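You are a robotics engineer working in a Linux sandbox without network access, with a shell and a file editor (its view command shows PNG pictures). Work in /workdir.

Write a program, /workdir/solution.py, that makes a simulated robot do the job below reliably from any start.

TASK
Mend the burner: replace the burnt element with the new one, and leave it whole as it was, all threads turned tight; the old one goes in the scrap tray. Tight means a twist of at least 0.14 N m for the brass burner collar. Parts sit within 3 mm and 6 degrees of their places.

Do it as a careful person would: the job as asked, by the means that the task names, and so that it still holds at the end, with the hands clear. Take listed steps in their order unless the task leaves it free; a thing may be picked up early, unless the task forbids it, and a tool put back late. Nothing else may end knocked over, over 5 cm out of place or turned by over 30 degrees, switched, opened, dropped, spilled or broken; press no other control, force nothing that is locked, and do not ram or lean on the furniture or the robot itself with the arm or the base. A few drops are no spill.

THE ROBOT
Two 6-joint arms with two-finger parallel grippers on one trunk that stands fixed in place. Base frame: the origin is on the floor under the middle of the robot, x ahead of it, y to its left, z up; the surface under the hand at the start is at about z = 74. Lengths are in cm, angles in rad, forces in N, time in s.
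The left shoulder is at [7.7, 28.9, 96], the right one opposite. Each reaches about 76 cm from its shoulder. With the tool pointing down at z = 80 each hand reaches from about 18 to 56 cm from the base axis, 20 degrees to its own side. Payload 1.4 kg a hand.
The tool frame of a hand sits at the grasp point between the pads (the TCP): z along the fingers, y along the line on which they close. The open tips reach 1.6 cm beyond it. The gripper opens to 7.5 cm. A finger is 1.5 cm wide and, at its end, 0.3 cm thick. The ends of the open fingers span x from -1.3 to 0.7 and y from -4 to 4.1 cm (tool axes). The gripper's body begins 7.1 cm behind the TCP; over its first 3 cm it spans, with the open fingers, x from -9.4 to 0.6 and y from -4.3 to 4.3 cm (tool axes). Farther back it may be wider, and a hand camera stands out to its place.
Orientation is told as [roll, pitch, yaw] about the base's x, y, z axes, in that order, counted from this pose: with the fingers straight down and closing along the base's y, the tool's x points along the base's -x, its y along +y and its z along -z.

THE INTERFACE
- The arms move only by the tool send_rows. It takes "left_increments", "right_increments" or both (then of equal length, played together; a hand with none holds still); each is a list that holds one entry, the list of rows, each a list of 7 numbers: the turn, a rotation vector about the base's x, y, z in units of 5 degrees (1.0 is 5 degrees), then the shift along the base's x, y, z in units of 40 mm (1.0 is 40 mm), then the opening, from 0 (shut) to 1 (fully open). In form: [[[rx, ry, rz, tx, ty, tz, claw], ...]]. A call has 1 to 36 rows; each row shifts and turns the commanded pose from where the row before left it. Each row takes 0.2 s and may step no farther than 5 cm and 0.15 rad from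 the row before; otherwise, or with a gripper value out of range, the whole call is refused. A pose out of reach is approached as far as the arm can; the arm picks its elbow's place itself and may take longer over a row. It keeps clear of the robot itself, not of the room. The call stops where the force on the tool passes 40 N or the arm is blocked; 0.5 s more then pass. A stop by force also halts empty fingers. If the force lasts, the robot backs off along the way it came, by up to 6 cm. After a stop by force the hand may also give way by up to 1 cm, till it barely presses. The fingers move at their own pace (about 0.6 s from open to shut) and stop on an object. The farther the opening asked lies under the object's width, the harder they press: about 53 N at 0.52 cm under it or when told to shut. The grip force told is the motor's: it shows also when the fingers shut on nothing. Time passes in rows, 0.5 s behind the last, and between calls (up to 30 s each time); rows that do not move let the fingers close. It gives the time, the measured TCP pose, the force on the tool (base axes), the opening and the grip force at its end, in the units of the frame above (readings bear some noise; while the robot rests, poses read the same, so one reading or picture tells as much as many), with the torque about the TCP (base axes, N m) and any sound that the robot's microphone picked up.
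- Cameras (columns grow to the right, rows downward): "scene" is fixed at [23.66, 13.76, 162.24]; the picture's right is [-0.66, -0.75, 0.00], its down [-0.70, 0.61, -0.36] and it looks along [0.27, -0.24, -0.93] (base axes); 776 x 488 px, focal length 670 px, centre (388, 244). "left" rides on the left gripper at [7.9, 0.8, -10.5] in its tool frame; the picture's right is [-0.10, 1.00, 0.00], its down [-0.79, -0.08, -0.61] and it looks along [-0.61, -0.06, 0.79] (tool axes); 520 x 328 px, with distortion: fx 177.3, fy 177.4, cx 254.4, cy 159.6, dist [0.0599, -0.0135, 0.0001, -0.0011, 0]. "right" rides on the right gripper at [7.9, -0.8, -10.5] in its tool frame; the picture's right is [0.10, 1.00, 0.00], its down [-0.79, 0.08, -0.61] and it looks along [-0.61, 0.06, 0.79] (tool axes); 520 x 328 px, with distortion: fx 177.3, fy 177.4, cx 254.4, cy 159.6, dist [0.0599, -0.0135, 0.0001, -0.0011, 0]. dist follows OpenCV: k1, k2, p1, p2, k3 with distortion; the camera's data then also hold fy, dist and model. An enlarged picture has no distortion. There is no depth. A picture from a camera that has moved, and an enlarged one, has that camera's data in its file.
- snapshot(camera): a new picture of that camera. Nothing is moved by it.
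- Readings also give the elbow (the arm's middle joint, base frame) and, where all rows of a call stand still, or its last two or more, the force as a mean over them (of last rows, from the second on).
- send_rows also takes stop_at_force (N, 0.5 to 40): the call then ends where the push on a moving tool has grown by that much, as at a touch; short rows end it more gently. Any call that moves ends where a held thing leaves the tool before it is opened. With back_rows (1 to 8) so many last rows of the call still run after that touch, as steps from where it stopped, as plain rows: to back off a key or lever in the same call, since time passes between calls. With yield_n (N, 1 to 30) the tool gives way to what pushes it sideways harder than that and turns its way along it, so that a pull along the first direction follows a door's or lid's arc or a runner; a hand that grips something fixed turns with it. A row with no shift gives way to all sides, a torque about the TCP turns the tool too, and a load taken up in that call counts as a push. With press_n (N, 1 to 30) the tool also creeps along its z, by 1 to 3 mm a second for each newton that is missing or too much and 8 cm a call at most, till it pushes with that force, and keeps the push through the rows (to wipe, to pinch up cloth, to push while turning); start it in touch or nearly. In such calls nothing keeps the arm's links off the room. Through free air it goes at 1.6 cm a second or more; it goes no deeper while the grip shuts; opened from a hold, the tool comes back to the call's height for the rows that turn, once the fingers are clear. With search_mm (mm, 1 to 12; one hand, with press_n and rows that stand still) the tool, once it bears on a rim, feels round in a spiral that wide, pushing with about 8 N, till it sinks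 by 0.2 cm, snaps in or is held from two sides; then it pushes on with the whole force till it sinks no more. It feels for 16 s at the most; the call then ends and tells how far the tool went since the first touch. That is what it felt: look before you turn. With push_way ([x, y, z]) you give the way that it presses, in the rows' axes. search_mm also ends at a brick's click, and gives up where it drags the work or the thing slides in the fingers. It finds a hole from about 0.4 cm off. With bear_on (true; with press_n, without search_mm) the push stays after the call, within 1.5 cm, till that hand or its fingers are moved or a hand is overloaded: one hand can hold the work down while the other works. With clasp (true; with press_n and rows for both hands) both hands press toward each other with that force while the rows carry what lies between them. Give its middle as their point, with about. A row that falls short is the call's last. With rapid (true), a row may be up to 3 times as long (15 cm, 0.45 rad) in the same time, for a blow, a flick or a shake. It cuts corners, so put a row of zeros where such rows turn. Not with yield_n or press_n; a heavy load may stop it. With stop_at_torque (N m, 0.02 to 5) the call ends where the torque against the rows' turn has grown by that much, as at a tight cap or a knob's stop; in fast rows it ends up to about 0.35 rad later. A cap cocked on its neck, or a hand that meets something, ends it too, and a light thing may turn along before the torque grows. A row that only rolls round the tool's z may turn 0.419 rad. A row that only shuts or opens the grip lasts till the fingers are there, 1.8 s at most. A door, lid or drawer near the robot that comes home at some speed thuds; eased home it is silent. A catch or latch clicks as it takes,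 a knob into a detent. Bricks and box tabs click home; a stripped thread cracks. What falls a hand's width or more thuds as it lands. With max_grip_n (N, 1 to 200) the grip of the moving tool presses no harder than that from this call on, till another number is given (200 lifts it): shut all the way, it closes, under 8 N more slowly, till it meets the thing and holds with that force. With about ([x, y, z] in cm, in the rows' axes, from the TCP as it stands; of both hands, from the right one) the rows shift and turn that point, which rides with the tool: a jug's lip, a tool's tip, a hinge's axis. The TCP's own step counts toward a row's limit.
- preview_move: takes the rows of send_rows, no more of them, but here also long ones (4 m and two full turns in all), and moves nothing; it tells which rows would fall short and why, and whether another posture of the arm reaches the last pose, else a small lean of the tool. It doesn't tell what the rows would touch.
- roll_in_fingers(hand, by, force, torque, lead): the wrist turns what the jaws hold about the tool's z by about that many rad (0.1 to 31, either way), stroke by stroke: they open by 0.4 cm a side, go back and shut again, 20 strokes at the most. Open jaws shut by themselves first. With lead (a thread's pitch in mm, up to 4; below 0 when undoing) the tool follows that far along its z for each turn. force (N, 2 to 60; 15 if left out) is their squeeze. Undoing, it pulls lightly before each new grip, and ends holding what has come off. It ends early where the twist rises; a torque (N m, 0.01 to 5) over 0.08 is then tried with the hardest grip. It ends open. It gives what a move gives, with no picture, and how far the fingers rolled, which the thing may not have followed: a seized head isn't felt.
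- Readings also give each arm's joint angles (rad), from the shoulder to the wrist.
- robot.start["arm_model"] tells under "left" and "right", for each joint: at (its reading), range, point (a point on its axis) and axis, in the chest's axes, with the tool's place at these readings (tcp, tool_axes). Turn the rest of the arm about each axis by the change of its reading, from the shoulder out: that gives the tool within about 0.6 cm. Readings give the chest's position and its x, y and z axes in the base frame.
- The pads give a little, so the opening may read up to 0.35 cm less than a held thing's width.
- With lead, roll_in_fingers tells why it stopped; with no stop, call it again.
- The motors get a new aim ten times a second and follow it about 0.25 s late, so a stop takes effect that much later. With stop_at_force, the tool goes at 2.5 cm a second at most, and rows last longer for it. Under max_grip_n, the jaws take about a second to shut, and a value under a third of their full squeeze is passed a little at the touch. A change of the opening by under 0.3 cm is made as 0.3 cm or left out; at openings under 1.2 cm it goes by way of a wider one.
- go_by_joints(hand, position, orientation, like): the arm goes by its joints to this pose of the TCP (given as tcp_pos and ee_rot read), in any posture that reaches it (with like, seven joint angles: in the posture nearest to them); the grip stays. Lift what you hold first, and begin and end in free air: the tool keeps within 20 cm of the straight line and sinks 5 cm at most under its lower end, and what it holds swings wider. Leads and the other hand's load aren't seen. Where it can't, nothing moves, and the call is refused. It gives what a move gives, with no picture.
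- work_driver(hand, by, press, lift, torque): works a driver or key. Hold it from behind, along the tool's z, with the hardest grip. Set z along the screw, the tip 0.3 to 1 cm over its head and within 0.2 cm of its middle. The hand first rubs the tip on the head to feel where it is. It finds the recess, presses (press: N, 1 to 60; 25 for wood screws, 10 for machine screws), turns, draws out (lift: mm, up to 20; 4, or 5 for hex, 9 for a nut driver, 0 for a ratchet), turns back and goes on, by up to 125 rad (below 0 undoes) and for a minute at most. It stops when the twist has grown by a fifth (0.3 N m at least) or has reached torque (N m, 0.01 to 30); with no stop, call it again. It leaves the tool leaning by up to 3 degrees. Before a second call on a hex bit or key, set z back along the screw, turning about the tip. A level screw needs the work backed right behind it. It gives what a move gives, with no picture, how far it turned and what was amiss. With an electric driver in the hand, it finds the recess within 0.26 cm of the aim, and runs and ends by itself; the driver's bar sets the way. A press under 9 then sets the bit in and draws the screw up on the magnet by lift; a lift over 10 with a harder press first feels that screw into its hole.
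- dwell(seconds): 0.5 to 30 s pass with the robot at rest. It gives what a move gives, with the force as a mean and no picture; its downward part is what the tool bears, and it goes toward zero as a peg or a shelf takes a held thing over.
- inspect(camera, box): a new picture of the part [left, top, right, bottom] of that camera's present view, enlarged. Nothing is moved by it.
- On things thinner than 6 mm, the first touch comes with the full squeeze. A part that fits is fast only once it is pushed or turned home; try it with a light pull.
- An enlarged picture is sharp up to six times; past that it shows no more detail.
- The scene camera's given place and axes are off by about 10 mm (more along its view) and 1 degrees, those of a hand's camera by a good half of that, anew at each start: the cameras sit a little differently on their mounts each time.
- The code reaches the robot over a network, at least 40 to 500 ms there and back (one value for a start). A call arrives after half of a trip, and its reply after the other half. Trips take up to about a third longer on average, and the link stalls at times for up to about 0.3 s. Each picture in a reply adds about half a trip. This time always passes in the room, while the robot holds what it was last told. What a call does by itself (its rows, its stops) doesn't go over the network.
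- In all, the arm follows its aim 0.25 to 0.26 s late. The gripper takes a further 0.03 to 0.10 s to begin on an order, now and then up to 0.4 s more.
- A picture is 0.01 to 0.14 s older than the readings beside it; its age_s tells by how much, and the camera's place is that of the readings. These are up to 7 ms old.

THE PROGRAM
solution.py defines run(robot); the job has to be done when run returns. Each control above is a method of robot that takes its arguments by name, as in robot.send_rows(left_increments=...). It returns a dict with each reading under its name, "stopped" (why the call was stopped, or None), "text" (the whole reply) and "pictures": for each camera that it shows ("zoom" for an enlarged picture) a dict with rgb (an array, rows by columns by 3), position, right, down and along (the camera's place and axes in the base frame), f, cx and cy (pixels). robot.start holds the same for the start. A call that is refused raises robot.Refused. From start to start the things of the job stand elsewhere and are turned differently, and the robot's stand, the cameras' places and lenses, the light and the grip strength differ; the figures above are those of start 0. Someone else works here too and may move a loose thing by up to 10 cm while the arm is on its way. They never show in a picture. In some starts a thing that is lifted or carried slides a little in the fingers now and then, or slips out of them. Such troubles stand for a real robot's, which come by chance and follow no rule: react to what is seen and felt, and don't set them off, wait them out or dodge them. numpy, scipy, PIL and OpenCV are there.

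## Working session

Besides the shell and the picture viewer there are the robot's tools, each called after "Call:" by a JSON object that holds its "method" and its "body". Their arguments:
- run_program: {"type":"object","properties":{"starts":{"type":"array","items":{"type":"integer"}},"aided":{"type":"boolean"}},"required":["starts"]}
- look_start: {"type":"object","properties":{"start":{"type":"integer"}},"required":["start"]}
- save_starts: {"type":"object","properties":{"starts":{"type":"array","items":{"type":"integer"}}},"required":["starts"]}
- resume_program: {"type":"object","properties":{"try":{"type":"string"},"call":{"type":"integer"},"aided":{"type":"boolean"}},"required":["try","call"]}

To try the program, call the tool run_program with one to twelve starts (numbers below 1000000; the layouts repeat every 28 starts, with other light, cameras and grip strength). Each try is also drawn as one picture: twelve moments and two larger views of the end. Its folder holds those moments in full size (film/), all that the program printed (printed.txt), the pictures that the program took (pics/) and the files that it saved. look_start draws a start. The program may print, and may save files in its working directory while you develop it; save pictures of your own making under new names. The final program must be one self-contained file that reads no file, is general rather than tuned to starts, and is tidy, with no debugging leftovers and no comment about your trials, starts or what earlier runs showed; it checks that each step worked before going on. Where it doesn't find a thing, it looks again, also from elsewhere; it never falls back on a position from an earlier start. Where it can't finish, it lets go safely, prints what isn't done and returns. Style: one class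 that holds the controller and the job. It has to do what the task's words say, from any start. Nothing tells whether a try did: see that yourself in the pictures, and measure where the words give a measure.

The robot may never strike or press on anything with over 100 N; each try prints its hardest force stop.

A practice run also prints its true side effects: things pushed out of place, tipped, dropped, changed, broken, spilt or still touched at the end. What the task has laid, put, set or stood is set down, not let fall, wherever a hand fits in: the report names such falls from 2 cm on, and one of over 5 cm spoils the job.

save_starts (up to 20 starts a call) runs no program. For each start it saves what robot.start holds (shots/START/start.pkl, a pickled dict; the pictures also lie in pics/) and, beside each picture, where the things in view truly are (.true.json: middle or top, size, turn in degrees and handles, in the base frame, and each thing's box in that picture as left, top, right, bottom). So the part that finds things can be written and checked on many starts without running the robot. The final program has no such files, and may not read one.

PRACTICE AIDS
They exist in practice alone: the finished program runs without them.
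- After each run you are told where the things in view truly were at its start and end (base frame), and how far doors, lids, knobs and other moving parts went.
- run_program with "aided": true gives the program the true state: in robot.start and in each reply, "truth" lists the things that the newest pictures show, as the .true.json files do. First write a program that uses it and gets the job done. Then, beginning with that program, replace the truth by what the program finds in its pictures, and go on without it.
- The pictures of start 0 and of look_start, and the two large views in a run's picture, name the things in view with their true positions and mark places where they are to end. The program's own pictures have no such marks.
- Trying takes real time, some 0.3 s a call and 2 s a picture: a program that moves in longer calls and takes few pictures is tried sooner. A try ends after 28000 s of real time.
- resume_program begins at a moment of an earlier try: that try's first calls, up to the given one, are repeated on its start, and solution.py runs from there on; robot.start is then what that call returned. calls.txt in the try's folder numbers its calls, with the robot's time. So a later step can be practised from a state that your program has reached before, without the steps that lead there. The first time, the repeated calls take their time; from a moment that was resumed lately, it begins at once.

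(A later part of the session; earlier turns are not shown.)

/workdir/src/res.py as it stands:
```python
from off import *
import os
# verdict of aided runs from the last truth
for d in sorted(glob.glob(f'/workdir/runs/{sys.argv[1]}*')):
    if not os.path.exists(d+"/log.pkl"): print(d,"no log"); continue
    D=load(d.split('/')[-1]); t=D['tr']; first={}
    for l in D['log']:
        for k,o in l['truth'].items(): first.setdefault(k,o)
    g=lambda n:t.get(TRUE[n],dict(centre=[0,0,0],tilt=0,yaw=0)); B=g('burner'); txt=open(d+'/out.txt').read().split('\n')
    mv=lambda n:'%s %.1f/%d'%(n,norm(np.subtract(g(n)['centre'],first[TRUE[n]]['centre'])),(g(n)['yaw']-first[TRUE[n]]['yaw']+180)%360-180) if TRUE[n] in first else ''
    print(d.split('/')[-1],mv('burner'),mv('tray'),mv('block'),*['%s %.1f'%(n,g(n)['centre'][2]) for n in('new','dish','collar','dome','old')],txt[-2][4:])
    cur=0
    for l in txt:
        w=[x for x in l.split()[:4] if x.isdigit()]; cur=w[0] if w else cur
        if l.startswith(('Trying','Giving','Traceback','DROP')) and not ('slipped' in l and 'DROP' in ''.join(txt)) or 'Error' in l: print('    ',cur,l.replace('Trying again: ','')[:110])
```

Call:
{"method": "run_program", "body": {"starts": [105,106,107,108,109,110,111,112,113,114,115,116], "aided": true}}

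```text
start 105: the program ran to its end; ended at 780 s after 445 calls; force stops 0; side effects: none; picture: runs/044_start105/film.png
truly, at the start (base frame, cm): incense burner middle [45.4, -8.3, 77.1], turned -10.0 degrees; new element middle [60.2, -4.2, 75.2], turned 75.0 degrees; pierced copper dome middle [45.4, -8.3, 86.5], turned -10.0 degrees; brass burner collar middle [45.4, -8.3, 81.7], turned -10.0 degrees; scrap tray top [34.9, 10.8, 74.4], turned -45.0 degrees; scrap tray middle [34.9, 10.8, 75.1], turned -45.0 degrees; kohl pencil box middle [26.7, 30.3, 74.8], turned -48.0 degrees; pink mailer right inner wall middle [12.7, 27.0, 74.1], turned to 0.0 degrees (shut 90.0, open 0.0); nose pin box middle [30.1, 37.1, 74.9], turned -41.0 degrees; pink mailer right outer wall middle [7.8, 31.9, 74.1], turned to -0.0 degrees (shut 90.0, open 0.0); spares block middle [66.3, -20.6, 74.8], turned -45.0 degrees; pink mailer right back ear middle [13.3, 38.7, 74.1], turned to 0.0 degrees (shut 90.0, open 0.0)
truly, at the end (base frame, cm): incense burner middle [45.4, -8.2, 77.1], turned -10.0 degrees; new element middle [45.4, -8.2, 80.4], turned 170.0 degrees; pierced copper dome middle [45.5, -8.2, 86.5], turned -11.0 degrees; brass burner collar middle [45.4, -8.2, 81.7], turned -108.0 degrees; burnt element middle [35.3, 11.4, 75.6], turned 15.0 degrees; scrap tray top [34.9, 10.8, 74.4], turned -45.0 degrees; nose pin box middle [30.1, 37.1, 74.9], turned -41.0 degrees; kohl pencil box middle [26.7, 30.3, 74.8], turned -48.0 degrees; pink mailer right lid wing middle [18.8, 45.6, 74.1], turned to 0.0 degrees (shut 90.0, open 0.0); pink mailer right back ear middle [13.3, 38.7, 74.1], turned to 0.0 degrees (shut 90.0, open 0.0);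 pink mailer right inner wall middle [12.7, 27.0, 74.1], turned to 0.0 degrees (shut 90.0, open 0.0); scrap tray middle [34.9, 10.8, 75.1], turned -45.0 degrees; glass bangle pack middle [53.7, 52.3, 78.2], turned -25.0 degrees; pink mailer right outer wall middle [7.8, 31.9, 74.1], turned to -0.0 degrees (shut 90.0, open 0.0); glass bangle pack middle [60.1, 47.4, 79.5], turned -75.0 degrees; pink mailer lid middle [11.0, 53.4, 74.1], turned to -0.0 degrees (shut 90.0, open 0.0)
truly, parts that move: pink mailer right inner wall turns from 90 (shut) to 0 (open) degrees: 0 at the start, 0 to 0 on the way, 0 at the end; pink mailer right outer wall turns from 90 (shut) to 0 (open) degrees: -0 at the start, -0 to -0 on the way, -0 at the end; pink mailer right back ear turns from 90 (shut) to 0 (open) degrees: 0 at the start, 0 to 0 on the way, 0 at the end; pink mailer right lid wing turns from 90 (shut) to 0 (open) degrees: 0 at the start, 0 to 0 on the way, 0 at the end; pink mailer lid turns from 90 (shut) to 0 (open) degrees: -0 at the start, -0 to -0 on the way, -0 at the end; pink mailer tuck flap turns from 90 (shut) to 0 (open) degrees: -0 at the start, -0 to -0 on the way, -0 at the end; pink mailer right wall top turns from 90 (shut) to 0 (open) degrees: 0 at the start, 0 to 0 on the way, 0 at the end

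start 106: the program ran to its end; ended at 931 s after 534 calls; force stops 0; side effects: none; picture: runs/044_start106/film.png
truly, at the start (base frame, cm): incense burner middle [47.3, -13.1, 77.1], turned -88.0 degrees; new element middle [42.9, -24.0, 75.2], turned -78.0 degrees; pierced copper dome middle [47.3, -13.1, 86.5], turned -88.0 degrees; brass burner collar middle [47.3, -13.1, 81.7], turned -88.0 degrees; scrap tray top [47.3, 8.0, 74.4], turned -90.0 degrees; spares block middle [47.3, -36.5, 74.8], turned -90.0 degrees; scrap tray middle [47.3, 8.0, 75.1], turned -90.0 degrees; pink mailer right inner wall middle [43.1, 35.1, 74.1], turned to 0.0 degrees (shut 90.0, open 0.0); leaflet middle [70.6, -12.4, 87.3], turned -77.0 degrees; kohl pencil box middle [55.3, 27.5, 74.8], turned -93.0 degrees; pink mailer right wall top middle [43.1, 38.5, 74.1], turned to 0.0 degrees (shut 90.0, open 0.0); pink mailer right front ear middle [34.4, 43.0, 74.1], turned to -0.0 degrees (shut 90.0, open 0.0)
truly, at the end (base frame, cm): incense burner middle [47.3, -13.1, 77.1], turned -88.0 degrees; new element middle [47.3, -13.1, 80.4], turned -88.0 degrees; pierced copper dome middle [47.4, -13.1, 86.5], turned -87.0 degrees; brass burner collar middle [47.3, -13.1, 81.7], turned 174.0 degrees; burnt element middle [47.9, 8.4, 75.6], turned -89.0 degrees; scrap tray top [47.3, 8.0, 74.4], turned -90.0 degrees; pink mailer right front ear middle [34.4, 43.0, 74.1], turned to -0.0 degrees (shut 90.0, open 0.0); pink mailer right inner wall middle [43.1, 35.1, 74.1], turned to 0.0 degrees (shut 90.0, open 0.0); spares block middle [47.3, -36.5, 74.8], turned -90.0 degrees; pink mailer right wall top middle [43.1, 38.5, 74.1], turned to 0.0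 degrees (shut 90.0, open 0.0); pink mailer right outer wall middle [43.1, 42.0, 74.1], turned to -0.0 degrees (shut 90.0, open 0.0); pink mailer front wall middle [34.3, 55.0, 74.1], turned to 0.0 degrees (shut 90.0, open 0.0); pink mailer right back ear middle [51.8, 43.0, 74.1], turned to 0.0 degrees (shut 90.0, open 0.0); kohl pencil box middle [55.3, 27.5, 74.8], turned -93.0 degrees; pink mailer middle [43.1, 55.0, 74.1], turned -90.0 degrees; pink mailer back wall middle [51.9, 55.0, 74.1], turned to -0.0 degrees (shut 90.0, open 0.0)
truly, parts that move: pink mailer right inner wall turns from 90 (shut) to 0 (open) degrees: 0 at the start, 0 to 0 on the way, 0 at the end; pink mailer right wall top turns from 90 (shut) to 0 (open) degrees: 0 at the start, 0 to 0 on the way, 0 at the end; pink mailer right front ear turns from 90 (shut) to 0 (open) degrees: -0 at the start, -0 to -0 on the way, -0 at the end; pink mailer right outer wall turns from 90 (shut) to 0 (open) degrees: -0 at the start, -0 to -0 on the way, -0 at the end; pink mailer front wall turns from 90 (shut) to 0 (open) degrees: 0 at the start, 0 to 0 on the way, 0 at the end; pink mailer right back ear turns from 90 (shut) to 0 (open) degrees: 0 at the start, 0 to 0 on the way, 0 at the end; pink mailer back wall turns from 90 (shut) to 0 (open) degrees: -0 at the start, -0 to -0 on the way, -0 at the end

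start 107: the program ran to its end; ended at 719 s after 415 calls; force stops 0; side effects: none; picture: runs/044_start107/film.png
truly, at the start (base frame, cm): incense burner middle [39.2, -15.5, 77.1], turned -31.0 degrees; new element middle [37.1, -27.5, 75.2], turned 69.0 degrees; pierced copper dome middle [39.2, -15.5, 86.5], turned -31.0 degrees; brass burner collar middle [39.2, -15.5, 81.7], turned -31.0 degrees; scrap tray top [42.3, 8.0, 74.4], turned -90.0 degrees; scrap tray middle [42.3, 8.0, 75.1], turned -90.0 degrees; spares block middle [42.3, -36.5, 74.8], turned -90.0 degrees; kohl pencil box middle [50.3, 27.5, 74.8], turned -93.0 degrees; pink mailer right inner wall middle [38.1, 35.1, 74.1], turned to 0.0 degrees (shut 90.0, open 0.0); leaflet middle [63.4, -13.8, 87.3], turned -104.0 degrees; pink mailer right wall top middle [38.1, 38.5, 74.1], turned to 0.0 degrees (shut 90.0, open 0.0); red stone bangle middle [30.3, -63.7, 74.6], turned 90.0 degrees
truly, at the end (base frame, cm): incense burner middle [39.3, -15.5, 77.1], turned -30.0 degrees; new element middle [39.3, -15.6, 80.4], turned 150.0 degrees; pierced copper dome middle [39.4, -15.5, 86.5], turned -30.0 degrees; brass burner collar middle [39.3, -15.5, 81.7], turned -123.0 degrees; burnt element middle [42.8, 8.6, 75.6], turned 16.0 degrees; scrap tray top [42.3, 8.0, 74.4], turned -90.0 degrees; pink mailer right inner wall middle [38.1, 35.1, 74.1], turned to 0.0 degrees (shut 90.0, open 0.0); pink mailer right wall top middle [38.1, 38.5, 74.1], turned to 0.0 degrees (shut 90.0, open 0.0); spares block middle [42.3, -36.5, 74.8], turned -90.0 degrees; pink mailer right front ear middle [29.4, 43.0, 74.1], turned to -0.0 degrees (shut 90.0, open 0.0); pink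 mailer right outer wall middle [38.1, 42.0, 74.1], turned to -0.0 degrees (shut 90.0, open 0.0); pink mailer right back ear middle [46.8, 43.0, 74.1], turned to 0.0 degrees (shut 90.0, open 0.0); kohl pencil box middle [50.3, 27.5, 74.8], turned -93.0 degrees; pink mailer front wall middle [29.3, 55.0, 74.1], turned to 0.0 degrees (shut 90.0, open 0.0); pink mailer middle [38.1, 55.0, 74.1], turned -90.0 degrees; nose pin box middle [57.5, 30.0, 74.9], turned -86.0 degrees
truly, parts that move: pink mailer right inner wall turns from 90 (shut) to 0 (open) degrees: 0 at the start, 0 to 0 on the way, 0 at the end; pink mailer right wall top turns from 90 (shut) to 0 (open) degrees: 0 at the start, 0 to 0 on the way, 0 at the end; pink mailer right front ear turns from 90 (shut) to 0 (open) degrees: -0 at the start, -0 to -0 on the way, -0 at the end; pink mailer right outer wall turns from 90 (shut) to 0 (open) degrees: -0 at the start, -0 to -0 on the way, -0 at the end; pink mailer right back ear turns from 90 (shut) to 0 (open) degrees: 0 at the start, 0 to 0 on the way, 0 at the end; pink mailer front wall turns from 90 (shut) to 0 (open) degrees: 0 at the start, 0 to 0 on the way, 0 at the end; pink mailer right lid wing turns from 90 (shut) to 0 (open) degrees: 0 at the start, 0 to 0 on the way, 0 at the end

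start 108: the program ran to its end; ended at 683 s after 395 calls; force stops 0; side effects: none; picture: runs/044_start108/film.png
truly, at the start (base frame, cm): incense burner middle [33.1, -15.2, 77.1], turned -90.0 degrees; new element middle [45.9, -40.2, 75.2], turned 99.0 degrees; pierced copper dome middle [33.1, -15.2, 86.5], turned -90.0 degrees; brass burner collar middle [33.1, -15.2, 81.7], turned -90.0 degrees; scrap tray top [34.6, -0.4, 74.4], turned 103.0 degrees; scrap tray middle [34.6, -0.4, 75.1], turned 103.0 degrees; spares block middle [37.3, -31.5, 74.8], turned -90.0 degrees; leaflet middle [57.5, -2.1, 87.3], turned -77.0 degrees; gold stone bangle middle [34.0, -58.7, 74.8], turned 90.0 degrees; red stone bangle middle [25.3, -58.7, 74.6], turned 90.0 degrees
truly, at the end (base frame, cm): incense burner middle [33.1, -15.2, 77.1], turned -91.0 degrees; new element middle [33.1, -15.2, 80.4], turned 90.0 degrees; pierced copper dome middle [33.2, -15.2, 86.5], turned -91.0 degrees; brass burner collar middle [33.1, -15.2, 81.7], turned 171.0 degrees; burnt element middle [35.4, 0.0, 75.6], turned -93.0 degrees; scrap tray top [34.6, -0.4, 74.4], turned 103.0 degrees; spares block middle [37.3, -31.5, 74.8], turned -90.0 degrees; pink mailer right inner wall middle [33.1, 40.1, 74.1], turned to 0.0 degrees (shut 90.0, open 0.0); pink mailer right wall top middle [33.1, 43.5, 74.1], turned to 0.0 degrees (shut 90.0, open 0.0); kohl pencil box middle [45.3, 32.5, 74.8], turned -93.0 degrees; pink mailer right outer wall middle [33.1, 47.0, 74.1], turned to -0.0 degrees (shut 90.0, open 0.0); pink mailer right front ear middle [24.4, 48.0, 74.1], turned to -0.0 degrees (shut 90.0, open 0.0); pink mailer right back ear middle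 [41.8, 48.0, 74.1], turned to 0.0 degrees (shut 90.0, open 0.0); nose pin box middle [52.5, 35.0, 74.9], turned -86.0 degrees; pink mailer right lid wing middle [50.6, 49.0, 74.1], turned to 0.0 degrees (shut 90.0, open 0.0); gold stone bangle middle [34.0, -58.7, 74.8], turned 90.0 degrees
truly, parts that move: pink mailer right inner wall turns from 90 (shut) to 0 (open) degrees: 0 at the start, 0 to 0 on the way, 0 at the end; pink mailer right wall top turns from 90 (shut) to 0 (open) degrees: 0 at the start, 0 to 0 on the way, 0 at the end; pink mailer right outer wall turns from 90 (shut) to 0 (open) degrees: -0 at the start, -0 to -0 on the way, -0 at the end; pink mailer right back ear turns from 90 (shut) to 0 (open) degrees: 0 at the start, 0 to 0 on the way, 0 at the end; pink mailer right lid wing turns from 90 (shut) to 0 (open) degrees: 0 at the start, 0 to 0 on the way, 0 at the end; pink mailer right front ear turns from 90 (shut) to 0 (open) degrees: -0 at the start, -0 to -0 on the way, -0 at the end; pink mailer front wall turns from 90 (shut) to 0 (open) degrees: 0 at the start, 0 to 0 on the way, 0 at the end

start 109: the program ran to its end; ended at 847 s after 543 calls; force stops 0; side effects: none; picture: runs/044_start109/film.png
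truly, at the start (base frame, cm): incense burner middle [45.5, -10.2, 77.1], turned -53.0 degrees; new element middle [37.7, -49.1, 75.2], turned -48.0 degrees; pierced copper dome middle [45.5, -10.2, 86.5], turned -53.0 degrees; brass burner collar middle [45.5, -10.2, 81.7], turned -53.0 degrees; scrap tray top [47.3, 8.0, 74.4], turned -90.0 degrees; spares block middle [47.3, -36.5, 74.8], turned -90.0 degrees; scrap tray middle [47.3, 8.0, 75.1], turned -90.0 degrees; pink mailer right inner wall middle [43.1, 35.1, 74.1], turned to 0.0 degrees (shut 90.0, open 0.0); leaflet middle [71.3, -24.3, 87.3], turned -87.0 degrees; kohl pencil box middle [55.3, 27.5, 74.8], turned -93.0 degrees; pink mailer right wall top middle [43.1, 38.5, 74.1], turned to 0.0 degrees (shut 90.0, open 0.0); pink mailer right front ear middle [34.4, 43.0, 74.1], turned to -0.0 degrees (shut 90.0, open 0.0)
truly, at the end (base frame, cm): incense burner middle [45.5, -10.3, 77.1], turned -54.0 degrees; new element middle [45.5, -10.3, 80.4], turned -54.0 degrees; pierced copper dome middle [45.6, -10.3, 86.5], turned -53.0 degrees; brass burner collar middle [45.5, -10.3, 81.7], turned -147.0 degrees; burnt element middle [44.9, 9.3, 75.5], turned 141.0 degrees; scrap tray top [47.3, 8.3, 74.4], turned -90.0 degrees; pink mailer right front ear middle [34.4, 43.0, 74.1], turned to -0.0 degrees (shut 90.0, open 0.0); pink mailer right inner wall middle [43.1, 35.1, 74.1], turned to 0.0 degrees (shut 90.0, open 0.0); pink mailer right wall top middle [43.1, 38.5, 74.1], turned to 0.0 degrees (shut 90.0, open 0.0); spares block middle [47.3, -36.5, 74.8], turned -90.0 degrees; pink mailer right outer wall middle [43.1, 42.0, 74.1], turned to -0.0 degrees (shut 90.0, open 0.0); pink mailer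 right back ear middle [51.8, 43.0, 74.1], turned to 0.0 degrees (shut 90.0, open 0.0); pink mailer front wall middle [34.3, 55.0, 74.1], turned to 0.0 degrees (shut 90.0, open 0.0); kohl pencil box middle [55.3, 27.5, 74.8], turned -93.0 degrees; pink mailer middle [43.1, 55.0, 74.1], turned -90.0 degrees; scrap tray middle [47.3, 8.3, 75.1], turned -90.0 degrees
truly, parts that move: pink mailer right inner wall turns from 90 (shut) to 0 (open) degrees: 0 at the start, 0 to 0 on the way, 0 at the end; pink mailer right wall top turns from 90 (shut) to 0 (open) degrees: 0 at the start, 0 to 0 on the way, 0 at the end; pink mailer right front ear turns from 90 (shut) to 0 (open) degrees: -0 at the start, -0 to -0 on the way, -0 at the end; pink mailer right outer wall turns from 90 (shut) to 0 (open) degrees: -0 at the start, -0 to -0 on the way, -0 at the end; pink mailer front wall turns from 90 (shut) to 0 (open) degrees: 0 at the start, 0 to 0 on the way, 0 at the end; pink mailer right back ear turns from 90 (shut) to 0 (open) degrees: 0 at the start, 0 to 0 on the way, 0 at the end; pink mailer back wall turns from 90 (shut) to 0 (open) degrees: -0 at the start, -0 to -0 on the way, -0 at the end

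start 110: the program ran to its end; ended at 800 s after 417 calls; force stops 0; side effects: none; picture: runs/044_start110/film.png
truly, at the start (base frame, cm): incense burner middle [48.5, -14.1, 77.1], turned -41.0 degrees; new element middle [60.3, -34.2, 75.2], turned -106.0 degrees; pierced copper dome middle [48.5, -14.1, 86.5], turned -41.0 degrees; brass burner collar middle [48.5, -14.1, 81.7], turned -41.0 degrees; scrap tray top [52.3, 13.0, 74.4], turned -90.0 degrees; scrap tray middle [52.3, 13.0, 75.1], turned -90.0 degrees; spares block middle [52.3, -31.5, 74.8], turned -90.0 degrees
truly, at the end (base frame, cm): incense burner middle [48.5, -14.1, 77.1], turned -40.0 degrees; new element middle [48.6, -14.1, 80.4], turned -40.0 degrees; pierced copper dome middle [48.6, -14.1, 86.5], turned -41.0 degrees; brass burner collar middle [48.5, -14.1, 81.7], turned -142.0 degrees; burnt element middle [51.6, 13.7, 75.6], turned 15.0 degrees; scrap tray top [52.3, 13.0, 74.4], turned -90.0 degrees; pink mailer right front ear middle [39.4, 48.0, 74.1], turned to -0.0 degrees (shut 90.0, open 0.0); pink mailer right inner wall middle [48.1, 40.1, 74.1], turned to 0.0 degrees (shut 90.0, open 0.0); spares block middle [52.3, -31.5, 74.8], turned -90.0 degrees; pink mailer right wall top middle [48.1, 43.5, 74.1], turned to 0.0 degrees (shut 90.0, open 0.0); pink mailer right outer wall middle [48.1, 47.0, 74.1], turned to -0.0 degrees (shut 90.0, open 0.0); red stone bangle middle [40.3, -58.7, 74.6], turned 90.0 degrees; pink mailer front wall middle [39.3, 60.0, 74.1], turned to 0.0 degrees (shut 90.0, open 0.0); kohl pencil box middle [60.3, 32.5, 74.8], turned -93.0 degrees; pink mailer right back ear middle [56.7, 48.0, 74.1], turned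 to 0.0 degrees (shut 90.0, open 0.0); scrap tray middle [52.3, 13.0, 75.1], turned -90.0 degrees
truly, parts that move: pink mailer right front ear turns from 90 (shut) to 0 (open) degrees: -0 at the start, -0 to -0 on the way, -0 at the end; pink mailer right inner wall turns from 90 (shut) to 0 (open) degrees: 0 at the start, 0 to 0 on the way, 0 at the end; pink mailer right wall top turns from 90 (shut) to 0 (open) degrees: 0 at the start, 0 to 0 on the way, 0 at the end; pink mailer right outer wall turns from 90 (shut) to 0 (open) degrees: -0 at the start, -0 to -0 on the way, -0 at the end; pink mailer front wall turns from 90 (shut) to 0 (open) degrees: 0 at the start, 0 to 0 on the way, 0 at the end; pink mailer right back ear turns from 90 (shut) to 0 (open) degrees: 0 at the start, 0 to 0 on the way, 0 at the end; pink mailer right lid wing turns from 90 (shut) to 0 (open) degrees: 0 at the start, 0 to 0 on the way, 0 at the end

start 111: the program ran to its end; ended at 800 s after 437 calls; force stops 0; side effects: none; picture: runs/044_start111/film.png
truly, at the start (base frame, cm): incense burner middle [39.3, -8.7, 77.1], turned -67.0 degrees; new element middle [51.4, -18.3, 75.2], turned -170.0 degrees; pierced copper dome middle [39.3, -8.7, 86.5], turned -67.0 degrees; brass burner collar middle [39.3, -8.7, 81.7], turned -67.0 degrees; scrap tray top [42.3, 8.0, 74.4], turned -90.0 degrees; scrap tray middle [42.3, 8.0, 75.1], turned -90.0 degrees; spares block middle [42.3, -36.5, 74.8], turned -90.0 degrees; kohl pencil box middle [50.3, 27.5, 74.8], turned -93.0 degrees; pink mailer right inner wall middle [38.1, 35.1, 74.1], turned to 0.0 degrees (shut 90.0, open 0.0); pink mailer right wall top middle [38.1, 38.5, 74.1], turned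 to 0.0 degrees (shut 90.0, open 0.0); nose pin box middle [57.5, 30.0, 74.9], turned -86.0 degrees; pink mailer right outer wall middle [38.1, 42.0, 74.1], turned to -0.0 degrees (shut 90.0, open 0.0); pink mailer right front ear middle [29.4, 43.0, 74.1], turned to -0.0 degrees (shut 90.0, open 0.0); leaflet middle [66.4, -12.1, 87.3], turned -85.0 degrees; pink mailer right back ear middle [46.7, 43.0, 74.1], turned to 0.0 degrees (shut 90.0, open 0.0)
truly, at the end (base frame, cm): incense burner middle [39.1, -8.6, 77.1], turned -65.0 degrees; new element middle [39.2, -8.7, 80.4], turned 115.0 degrees; pierced copper dome middle [39.2, -8.5, 86.5], turned -31.0 degrees; brass burner collar middle [39.1, -8.6, 81.7], turned -165.0 degrees; burnt element middle [42.8, 8.5, 75.6], turned -45.0 degrees; scrap tray top [42.3, 8.0, 74.4], turned -90.0 degrees; pink mailer right inner wall middle [38.1, 35.1, 74.1], turned to 0.0 degrees (shut 90.0, open 0.0); pink mailer right wall top middle [38.1, 38.5, 74.1], turned to 0.0 degrees (shut 90.0, open 0.0); spares block middle [42.3, -36.5, 74.8], turned -90.0 degrees; pink mailer right front ear middle [29.4, 43.0, 74.1], turned to -0.0 degrees (shut 90.0, open 0.0); pink mailer right outer wall middle [38.1, 42.0, 74.1], turned to -0.0 degrees (shut 90.0, open 0.0); pink mailer right back ear middle [46.7, 43.0, 74.1], turned to 0.0 degrees (shut 90.0, open 0.0); kohl pencil box middle [50.3, 27.5, 74.8], turned -93.0 degrees; pink mailer front wall middle [29.3, 55.0, 74.1], turned to 0.0 degrees (shut 90.0, open 0.0); pink mailer middle [38.1, 55.0, 74.1], turned -90.0 degrees; nose pin box middle [57.5, 30.0, 74.9], turned -86.0 degrees
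truly, parts that move: pink mailer right inner wall turns from 90 (shut) to 0 (open) degrees: 0 at the start, 0 to 0 on the way, 0 at the end; pink mailer right wall top turns from 90 (shut) to 0 (open) degrees: 0 at the start, 0 to 0 on the way, 0 at the end; pink mailer right outer wall turns from 90 (shut) to 0 (open) degrees: -0 at the start, -0 to -0 on the way, -0 at the end; pink mailer right front ear turns from 90 (shut) to 0 (open) degrees: -0 at the start, -0 to -0 on the way, -0 at the end; pink mailer right back ear turns from 90 (shut) to 0 (open) degrees: 0 at the start, 0 to 0 on the way, 0 at the end; pink mailer front wall turns from 90 (shut) to 0 (open) degrees: 0 at the start, 0 to 0 on the way, 0 at the end; pink mailer right lid wing turns from 90 (shut) to 0 (open) degrees: 0 at the start, 0 to 0 on the way, 0 at the end

start 112: the program ran to its end; ended at 732 s after 426 calls; force stops 0; side effects: none; picture: runs/044_start112/film.png
truly, at the start (base frame, cm): incense burner middle [49.1, -8.4, 77.1], turned -122.0 degrees; new element middle [40.7, -18.6, 75.2], turned 61.0 degrees; pierced copper dome middle [49.1, -8.4, 86.5], turned -122.0 degrees; brass burner collar middle [49.1, -8.4, 81.7], turned -122.0 degrees; scrap tray top [60.3, 7.6, 74.4], turned -135.0 degrees; spares block middle [28.8, -23.9, 74.8], turned -135.0 degrees; white stone bangle middle [13.4, -47.0, 74.6], turned 45.0 degrees; velvet roll middle [19.6, -53.1, 78.6], turned 45.0 degrees; scrap tray middle [60.3, 7.6, 75.1], turned -135.0 degrees; leaflet middle [68.6, -19.6, 87.3], turned -126.0 degrees
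truly, at the end (base frame, cm): incense burner middle [49.1, -8.8, 77.1], turned -126.0 degrees; new element middle [49.1, -8.8, 80.4], turned 54.0 degrees; pierced copper dome middle [49.2, -8.8, 86.5], turned -125.0 degrees; brass burner collar middle [49.1, -8.8, 81.7], turned 146.0 degrees; burnt element middle [59.5, 5.5, 75.6], turned -134.0 degrees; scrap tray top [60.3, 7.6, 74.4], turned -135.0 degrees; spares block middle [28.8, -23.9, 74.8], turned -135.0 degrees; velvet roll middle [19.6, -53.1, 78.6], turned 45.0 degrees; white stone bangle middle [13.4, -47.0, 74.6], turned 45.0 degrees; glass bangle pack middle [53.0, -58.7, 80.5], turned 145.0 degrees; brass knob middle [13.4, -59.3, 75.3], turned 45.0 degrees; glass bangle pack middle [49.5, -66.5, 78.2], turned 95.0 degrees; leaflet middle [68.6, -19.6, 87.3], turned -126.0 degrees; glass bangle pack middle [42.4, -70.7, 79.5], turned 45.0 degrees
truly, parts that move: pink mailer right inner wall turns from 90 (shut) to 0 (open) degrees: 0 at the start, 0 to 0 on the way, 0 at the end; pink mailer right wall top turns from 90 (shut) to 0 (open) degrees: 0 at the start, 0 to 0 on the way, 0 at the end; pink mailer right outer wall turns from 90 (shut) to 0 (open) degrees: -0 at the start, -0 to -0 on the way, -0 at the end; pink mailer right front ear turns from 90 (shut) to 0 (open) degrees: -0 at the start, -0 to -0 on the way, -0 at the end; pink mailer right lid wing turns from 90 (shut) to 0 (open) degrees: 0 at the start, 0 to 0 on the way, 0 at the end; pink mailer right back ear turns from 90 (shut) to 0 (open) degrees: 0 at the start, 0 to 0 on the way, 0 at the end

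start 113: the program ran to its end; ended at 736 s after 411 calls; force stops 0; side effects: none; picture: runs/044_start113/film.png
truly, at the start (base frame, cm): incense burner middle [47.4, -7.8, 77.1], turned -116.0 degrees; new element middle [50.8, -38.4, 75.2], turned -29.0 degrees; pierced copper dome middle [47.4, -7.8, 86.5], turned -116.0 degrees; brass burner collar middle [47.4, -7.8, 81.7], turned -116.0 degrees; scrap tray top [37.3, 8.0, 74.4], turned -90.0 degrees; scrap tray middle [37.3, 8.0, 75.1], turned -90.0 degrees; kohl pencil box middle [45.3, 27.5, 74.8], turned -93.0 degrees; spares block middle [37.3, -36.5, 74.8], turned -90.0 degrees; pink mailer right inner wall middle [33.1, 35.1, 74.1], turned to 0.0 degrees (shut 90.0, open 0.0); pink mailer right wall top middle [33.1, 38.5, 74.1], turned to 0.0 degrees (shut 90.0, open 0.0); nose pin box middle [52.5, 30.0, 74.9], turned -86.0 degrees; pink mailer right outer wall middle [33.1, 42.0, 74.1], turned to -0.0 degrees (shut 90.0, open 0.0); pink mailer right front ear middle [24.4, 43.0, 74.1], turned to -0.0 degrees (shut 90.0, open 0.0); pink mailer right back ear middle [41.7, 43.0, 74.1], turned to 0.0 degrees (shut 90.0, open 0.0); leaflet middle [68.3, -11.8, 87.3], turned -92.0 degrees; pink mailer right lid wing middle [50.6, 44.0, 74.1], turned to 0.0 degrees (shut 90.0, open 0.0)
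truly, at the end (base frame, cm): incense burner middle [47.5, -8.0, 77.1], turned -115.0 degrees; new element middle [47.5, -8.1, 80.4], turned 65.0 degrees; pierced copper dome middle [47.6, -7.9, 86.5], turned -115.0 degrees; brass burner collar middle [47.5, -8.0, 81.7], turned 152.0 degrees; burnt element middle [37.8, 8.7, 75.6], turned -90.0 degrees; scrap tray top [37.3, 8.0, 74.4], turned -90.0 degrees; spares block middle [37.3, -36.5, 74.8], turned -90.0 degrees; pink mailer right inner wall middle [33.1, 35.1, 74.1], turned to 0.0 degrees (shut 90.0, open 0.0); pink mailer right wall top middle [33.1, 38.5, 74.1], turned to 0.0 degrees (shut 90.0, open 0.0); pink mailer right outer wall middle [33.1, 42.0, 74.1], turned to -0.0 degrees (shut 90.0, open 0.0); pink mailer right front ear middle [24.4, 43.0, 74.1], turned to -0.0 degrees (shut 90.0, open 0.0); pink mailer right back ear middle [41.7, 43.0, 74.1], turned to 0.0 degrees (shut 90.0, open 0.0); kohl pencil box middle [45.3, 27.5, 74.8], turned -93.0 degrees; nose pin box middle [52.5, 30.0, 74.9], turned -86.0 degrees; pink mailer right lid wing middle [50.6, 44.0, 74.1], turned to 0.0 degrees (shut 90.0, open 0.0); pink mailer middle [33.1, 55.0, 74.1], turned -90.0 degrees
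truly, parts that move: pink mailer right inner wall turns from 90 (shut) to 0 (open) degrees: 0 at the start, 0 to 0 on the way, 0 at the end; pink mailer right wall top turns from 90 (shut) to 0 (open) degrees: 0 at the start, 0 to 0 on the way, 0 at the end; pink mailer right outer wall turns from 90 (shut) to 0 (open) degrees: -0 at the start, -0 to -0 on the way, -0 at the end; pink mailer right front ear turns from 90 (shut) to 0 (open) degrees: -0 at the start, -0 to -0 on the way, -0 at the end; pink mailer right back ear turns from 90 (shut) to 0 (open) degrees: 0 at the start, 0 to 0 on the way, 0 at the end; pink mailer right lid wing turns from 90 (shut) to 0 (open) degrees: 0 at the start, 0 to 0 on the way, 0 at the end; pink mailer front wall turns from 90 (shut) to 0 (open) degrees: 0 at the start, 0 to 0 on the way, 0 at the end

start 114: the program ran to its end; ended at 847 s after 411 calls; force stops 0; side effects: none; picture: runs/044_start114/film.png
truly, at the start (base frame, cm): incense burner middle [42.6, -12.0, 77.1], turned -82.0 degrees; new element middle [54.0, -21.4, 75.2], turned -139.0 degrees; pierced copper dome middle [42.6, -12.0, 86.5], turned -82.0 degrees; brass burner collar middle [42.6, -12.0, 81.7], turned -82.0 degrees; scrap tray top [42.3, 13.0, 74.4], turned -90.0 degrees; spares block middle [42.3, -31.5, 74.8], turned -90.0 degrees; scrap tray middle [42.3, 13.0, 75.1], turned -90.0 degrees; red stone bangle middle [30.3, -58.7, 74.6], turned 90.0 degrees; gold stone bangle middle [39.0, -58.7, 74.8], turned 90.0 degrees; kohl pencil box middle [50.3, 32.5, 74.8], turned -93.0 degrees; pink mailer right inner wall middle [38.1, 40.1, 74.1], turned to 0.0 degrees (shut 90.0, open 0.0)
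truly, at the end (base frame, cm): incense burner middle [42.6, -12.0, 77.1], turned -83.0 degrees; pierced copper dome middle [42.7, -12.0, 86.5], turned -83.0 degrees; brass burner collar middle [42.6, -12.0, 81.7], turned 178.0 degrees; burnt element middle [42.6, 13.4, 75.6], turned -75.0 degrees; scrap tray top [42.3, 13.0, 74.4], turned -90.0 degrees; spares block middle [42.3, -31.5, 74.8], turned -90.0 degrees; pink mailer right inner wall middle [38.1, 40.1, 74.1], turned to 0.0 degrees (shut 90.0, open 0.0); pink mailer right wall top middle [38.1, 43.5, 74.1], turned to 0.0 degrees (shut 90.0, open 0.0); pink mailer right front ear middle [29.4, 48.0, 74.1], turned to -0.0 degrees (shut 90.0, open 0.0); pink mailer right outer wall middle [38.1, 47.0, 74.1], turned to -0.0 degrees (shut 90.0, open 0.0); kohl pencil box middle [50.3, 32.5, 74.8], turned -93.0 degrees; pink mailer right back ear middle [46.7, 48.0, 74.1], turned to 0.0 degrees (shut 90.0, open 0.0); scrap tray middle [42.3, 13.0, 75.1], turned -90.0 degrees; red stone bangle middle [30.3, -58.7, 74.6], turned 90.0 degrees; gold stone bangle middle [39.0, -58.7, 74.8], turned 90.0 degrees; nose pin box middle [57.5, 35.0, 74.9], turned -86.0 degrees
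truly, parts that move: pink mailer right inner wall turns from 90 (shut) to 0 (open) degrees: 0 at the start, 0 to 0 on the way, 0 at the end; pink mailer right wall top turns from 90 (shut) to 0 (open) degrees: 0 at the start, 0 to 0 on the way, 0 at the end; pink mailer right front ear turns from 90 (shut) to 0 (open) degrees: -0 at the start, -0 to -0 on the way, -0 at the end; pink mailer right outer wall turns from 90 (shut) to 0 (open) degrees: -0 at the start, -0 to -0 on the way, -0 at the end; pink mailer right back ear turns from 90 (shut) to 0 (open) degrees: 0 at the start, 0 to 0 on the way, 0 at the end; pink mailer front wall turns from 90 (shut) to 0 (open) degrees: 0 at the start, 0 to 0 on the way, 0 at the end; pink mailer right lid wing turns from 90 (shut) to 0 (open) degrees: 0 at the start, 0 to 0 on the way, 0 at the end

start 115: the program ran to its end; ended at 766 s after 411 calls; force stops 0; side effects: none; picture: runs/044_start115/film.png
truly, at the start (base frame, cm): incense burner middle [41.1, -12.5, 77.1], turned -110.0 degrees; new element middle [31.1, -42.3, 75.2], turned -107.0 degrees; pierced copper dome middle [41.1, -12.5, 86.5], turned -110.0 degrees; brass burner collar middle [41.1, -12.5, 81.7], turned -110.0 degrees; scrap tray top [37.3, 8.0, 74.4], turned -90.0 degrees; scrap tray middle [37.3, 8.0, 75.1], turned -90.0 degrees; spares block middle [37.3, -36.5, 74.8], turned -90.0 degrees; leaflet middle [60.7, -27.6, 87.3], turned -88.0 degrees; kohl pencil box middle [45.3, 27.5, 74.8], turned -93.0 degrees; pink mailer right inner wall middle [33.1, 35.1, 74.1], turned to 0.0 degrees (shut 90.0, open 0.0); pink mailer right wall top middle [33.1, 38.5, 74.1], turned to 0.0 degrees (shut 90.0, open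 0.0); nose pin box middle [52.5, 30.0, 74.9], turned -86.0 degrees
truly, at the end (base frame, cm): incense burner middle [41.1, -12.5, 77.1], turned -111.0 degrees; new element middle [41.2, -12.5, 80.4], turned 69.0 degrees; pierced copper dome middle [41.2, -12.5, 86.5], turned -111.0 degrees; brass burner collar middle [41.1, -12.5, 81.7], turned 134.0 degrees; burnt element middle [37.8, 8.5, 75.6], turned -89.0 degrees; scrap tray top [37.3, 8.0, 74.4], turned -90.0 degrees; spares block middle [37.3, -36.5, 74.8], turned -90.0 degrees; pink mailer right inner wall middle [33.1, 35.1, 74.1], turned to 0.0 degrees (shut 90.0, open 0.0); pink mailer right wall top middle [33.1, 38.5, 74.1], turned to 0.0 degrees (shut 90.0, open 0.0); pink mailer right outer wall middle [33.1, 42.0, 74.1], turned to -0.0 degrees (shut 90.0, open 0.0); pink mailer right front ear middle [24.4, 43.0, 74.1], turned to -0.0 degrees (shut 90.0, open 0.0); pink mailer right back ear middle [41.8, 43.0, 74.1], turned to 0.0 degrees (shut 90.0, open 0.0); kohl pencil box middle [45.3, 27.5, 74.8], turned -93.0 degrees; nose pin box middle [52.5, 30.0, 74.9], turned -86.0 degrees; leaflet middle [60.7, -27.6, 87.3], turned -88.0 degrees; pink mailer middle [33.1, 55.0, 74.1], turned -90.0 degrees
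truly, parts that move: pink mailer right inner wall turns from 90 (shut) to 0 (open) degrees: 0 at the start, 0 to 0 on the way, 0 at the end; pink mailer right wall top turns from 90 (shut) to 0 (open) degrees: 0 at the start, 0 to 0 on the way, 0 at the end; pink mailer right outer wall turns from 90 (shut) to 0 (open) degrees: -0 at the start, -0 to -0 on the way, -0 at the end; pink mailer right front ear turns from 90 (shut) to 0 (open) degrees: -0 at the start, -0 to -0 on the way, -0 at the end; pink mailer right back ear turns from 90 (shut) to 0 (open) degrees: 0 at the start, 0 to 0 on the way, 0 at the end; pink mailer right lid wing turns from 90 (shut) to 0 (open) degrees: 0 at the start, 0 to 0 on the way, 0 at the end; pink mailer back wall turns from 90 (shut) to 0 (open) degrees: -0 at the start, -0 to -0 on the way, -0 at the end; pink mailer front wall turns from 90 (shut) to 0 (open) degrees: 0 at the start, 0 to 0 on the way, 0 at the end

start 116: the program ran to its end; ended at 903 s after 432 calls; force stops 0; side effects: none; picture: runs/044_start116/film.png
truly, at the start (base frame, cm): incense burner middle [44.6, -11.1, 77.1], turned -87.0 degrees; new element middle [59.0, -18.0, 75.2], turned 89.0 degrees; pierced copper dome middle [44.6, -11.1, 86.5], turned -87.0 degrees; brass burner collar middle [44.6, -11.1, 81.7], turned -87.0 degrees; scrap tray top [47.3, 8.0, 74.4], turned -90.0 degrees; scrap tray middle [47.3, 8.0, 75.1], turned -90.0 degrees; spares block middle [47.3, -36.5, 74.8], turned -90.0 degrees; pink mailer right inner wall middle [43.1, 35.1, 74.1], turned to 0.0 degrees (shut 90.0, open 0.0); kohl pencil box middle [55.3, 27.5, 74.8], turned -93.0 degrees; pink mailer right wall top middle [43.1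, 38.5, 74.1], turned to 0.0 degrees (shut 90.0, open 0.0)
truly, at the end (base frame, cm): incense burner middle [44.6, -11.1, 77.1], turned -88.0 degrees; pierced copper dome middle [44.7, -11.0, 86.5], turned -87.0 degrees; brass burner collar middle [44.6, -11.1, 81.7], turned 172.0 degrees; burnt element middle [47.9, 8.6, 75.6], turned -76.0 degrees; scrap tray top [47.3, 8.0, 74.4], turned -90.0 degrees; pink mailer right front ear middle [34.4, 43.0, 74.1], turned to -0.0 degrees (shut 90.0, open 0.0); pink mailer right inner wall middle [43.1, 35.1, 74.1], turned to 0.0 degrees (shut 90.0, open 0.0); pink mailer right wall top middle [43.1, 38.5, 74.1], turned to 0.0 degrees (shut 90.0, open 0.0); spares block middle [47.3, -36.5, 74.8], turned -90.0 degrees; pink mailer right outer wall middle [43.1, 42.0, 74.1], turned to -0.0 degrees (shut 90.0, open 0.0); pink mailer front wall middle [34.3, 55.0, 74.1], turned to 0.0 degrees (shut 90.0, open 0.0); pink mailer right back ear middle [51.8, 43.0, 74.1], turned to 0.0 degrees (shut 90.0, open 0.0); kohl pencil box middle [55.3, 27.5, 74.8], turned -93.0 degrees; pink mailer middle [43.1, 55.0, 74.1], turned -90.0 degrees; red stone bangle middle [35.3, -63.7, 74.6], turned 90.0 degrees; pink mailer back wall middle [51.9, 55.0, 74.1], turned to -0.0 degrees (shut 90.0, open 0.0)
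truly, parts that move: pink mailer right inner wall turns from 90 (shut) to 0 (open) degrees: 0 at the start, 0 to 0 on the way, 0 at the end; pink mailer right wall top turns from 90 (shut) to 0 (open) degrees: 0 at the start, 0 to 0 on the way, 0 at the end; pink mailer right front ear turns from 90 (shut) to 0 (open) degrees: -0 at the start, -0 to -0 on the way, -0 at the end; pink mailer right outer wall turns from 90 (shut) to 0 (open) degrees: -0 at the start, -0 to -0 on the way, -0 at the end; pink mailer front wall turns from 90 (shut) to 0 (open) degrees: 0 at the start, 0 to 0 on the way, 0 at the end; pink mailer right back ear turns from 90 (shut) to 0 (open) degrees: 0 at the start, 0 to 0 on the way, 0 at the end; pink mailer back wall turns from 90 (shut) to 0 (open) degrees: -0 at the start, -0 to -0 on the way, -0 at the end
```

```bash
cd /workdir/src; python res.py 044 | cut -c1-200
```

```text
044_start105 burner 0.1/0 tray 0.0/0 block 0.0/0 new 80.4 dish 82.4 collar 81.7 dome 86.5 old 75.6 calls 445 clock 780.3 real 1101 cpu 27
     198 the new element is not where it was.
044_start106 burner 0.0/0 tray 0.0/0 block 0.0/0 new 80.4 dish 82.4 collar 81.7 dome 86.5 old 75.6 calls 534 clock 931.1 real 1314 cpu 33
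     292 the guard ring and the dish have come apart.
044_start107 burner 0.1/1 tray 0.0/0 block 0.0/0 new 80.4 dish 82.4 collar 81.7 dome 86.5 old 75.6 calls 415 clock 719.3 real 1059 cpu 25
044_start108 burner 0.0/-1 tray 0.0/0 block 0.0/0 new 80.4 dish 82.4 collar 81.7 dome 86.5 old 75.6 calls 395 clock 682.8 real 1050 cpu 28
044_start109 burner 0.1/-1 tray 0.3/0 block 0.0/0 new 80.4 dish 82.4 collar 81.7 dome 86.5 old 75.5 calls 543 clock 847.1 real 1183 cpu 60
     185 the burnt element slipped out of the fingers.
     241 the guard ring with the dish slipped out of the fingers.
     257 the guard ring and the dish have come apart.
     274 the dish is not where it was.
044_start110 burner 0.0/1 tray 0.0/0 block 0.0/0 new 80.4 dish 82.4 collar 81.7 dome 86.5 old 75.6 calls 417 clock 800.2 real 1106 cpu 23
044_start111 burner 0.2/2 tray 0.0/0 block 0.0/0 new 80.4 dish 82.4 collar 81.7 dome 86.5 old 75.6 calls 437 clock 800.0 real 1139 cpu 25
     392 the dome slipped out of the fingers.
044_start112 burner 0.4/-4 tray 0.0/0 block 0.0/0 new 80.4 dish 82.4 collar 81.7 dome 86.5 old 75.6 calls 426 clock 732.0 real 1080 cpu 25
044_start113 burner 0.2/1 tray 0.0/0 block 0.0/0 new 80.4 dish 82.4 collar 81.7 dome 86.5 old 75.6 calls 411 clock 735.9 real 1154 cpu 23
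044_start114 burner 0.0/-1 tray 0.0/0 block 0.0/0 new 80.4 dish 82.4 collar 81.7 dome 86.5 old 75.6 calls 411 clock 847.2 real 1188 cpu 24
044_start115 burner 0.0/-1 tray 0.0/0 block 0.0/0 new 80.4 dish 82.4 collar 81.7 dome 86.5 old 75.6 calls 411 clock 766.2 real 1097 cpu 26
044_start116 burner 0.0/-1 tray 0.0/0 block 0.0/0 new 80.4 dish 82.4 collar 81.7 dome 86.5 old 75.6 calls 432 clock 903.1 real 1254 cpu 26
```

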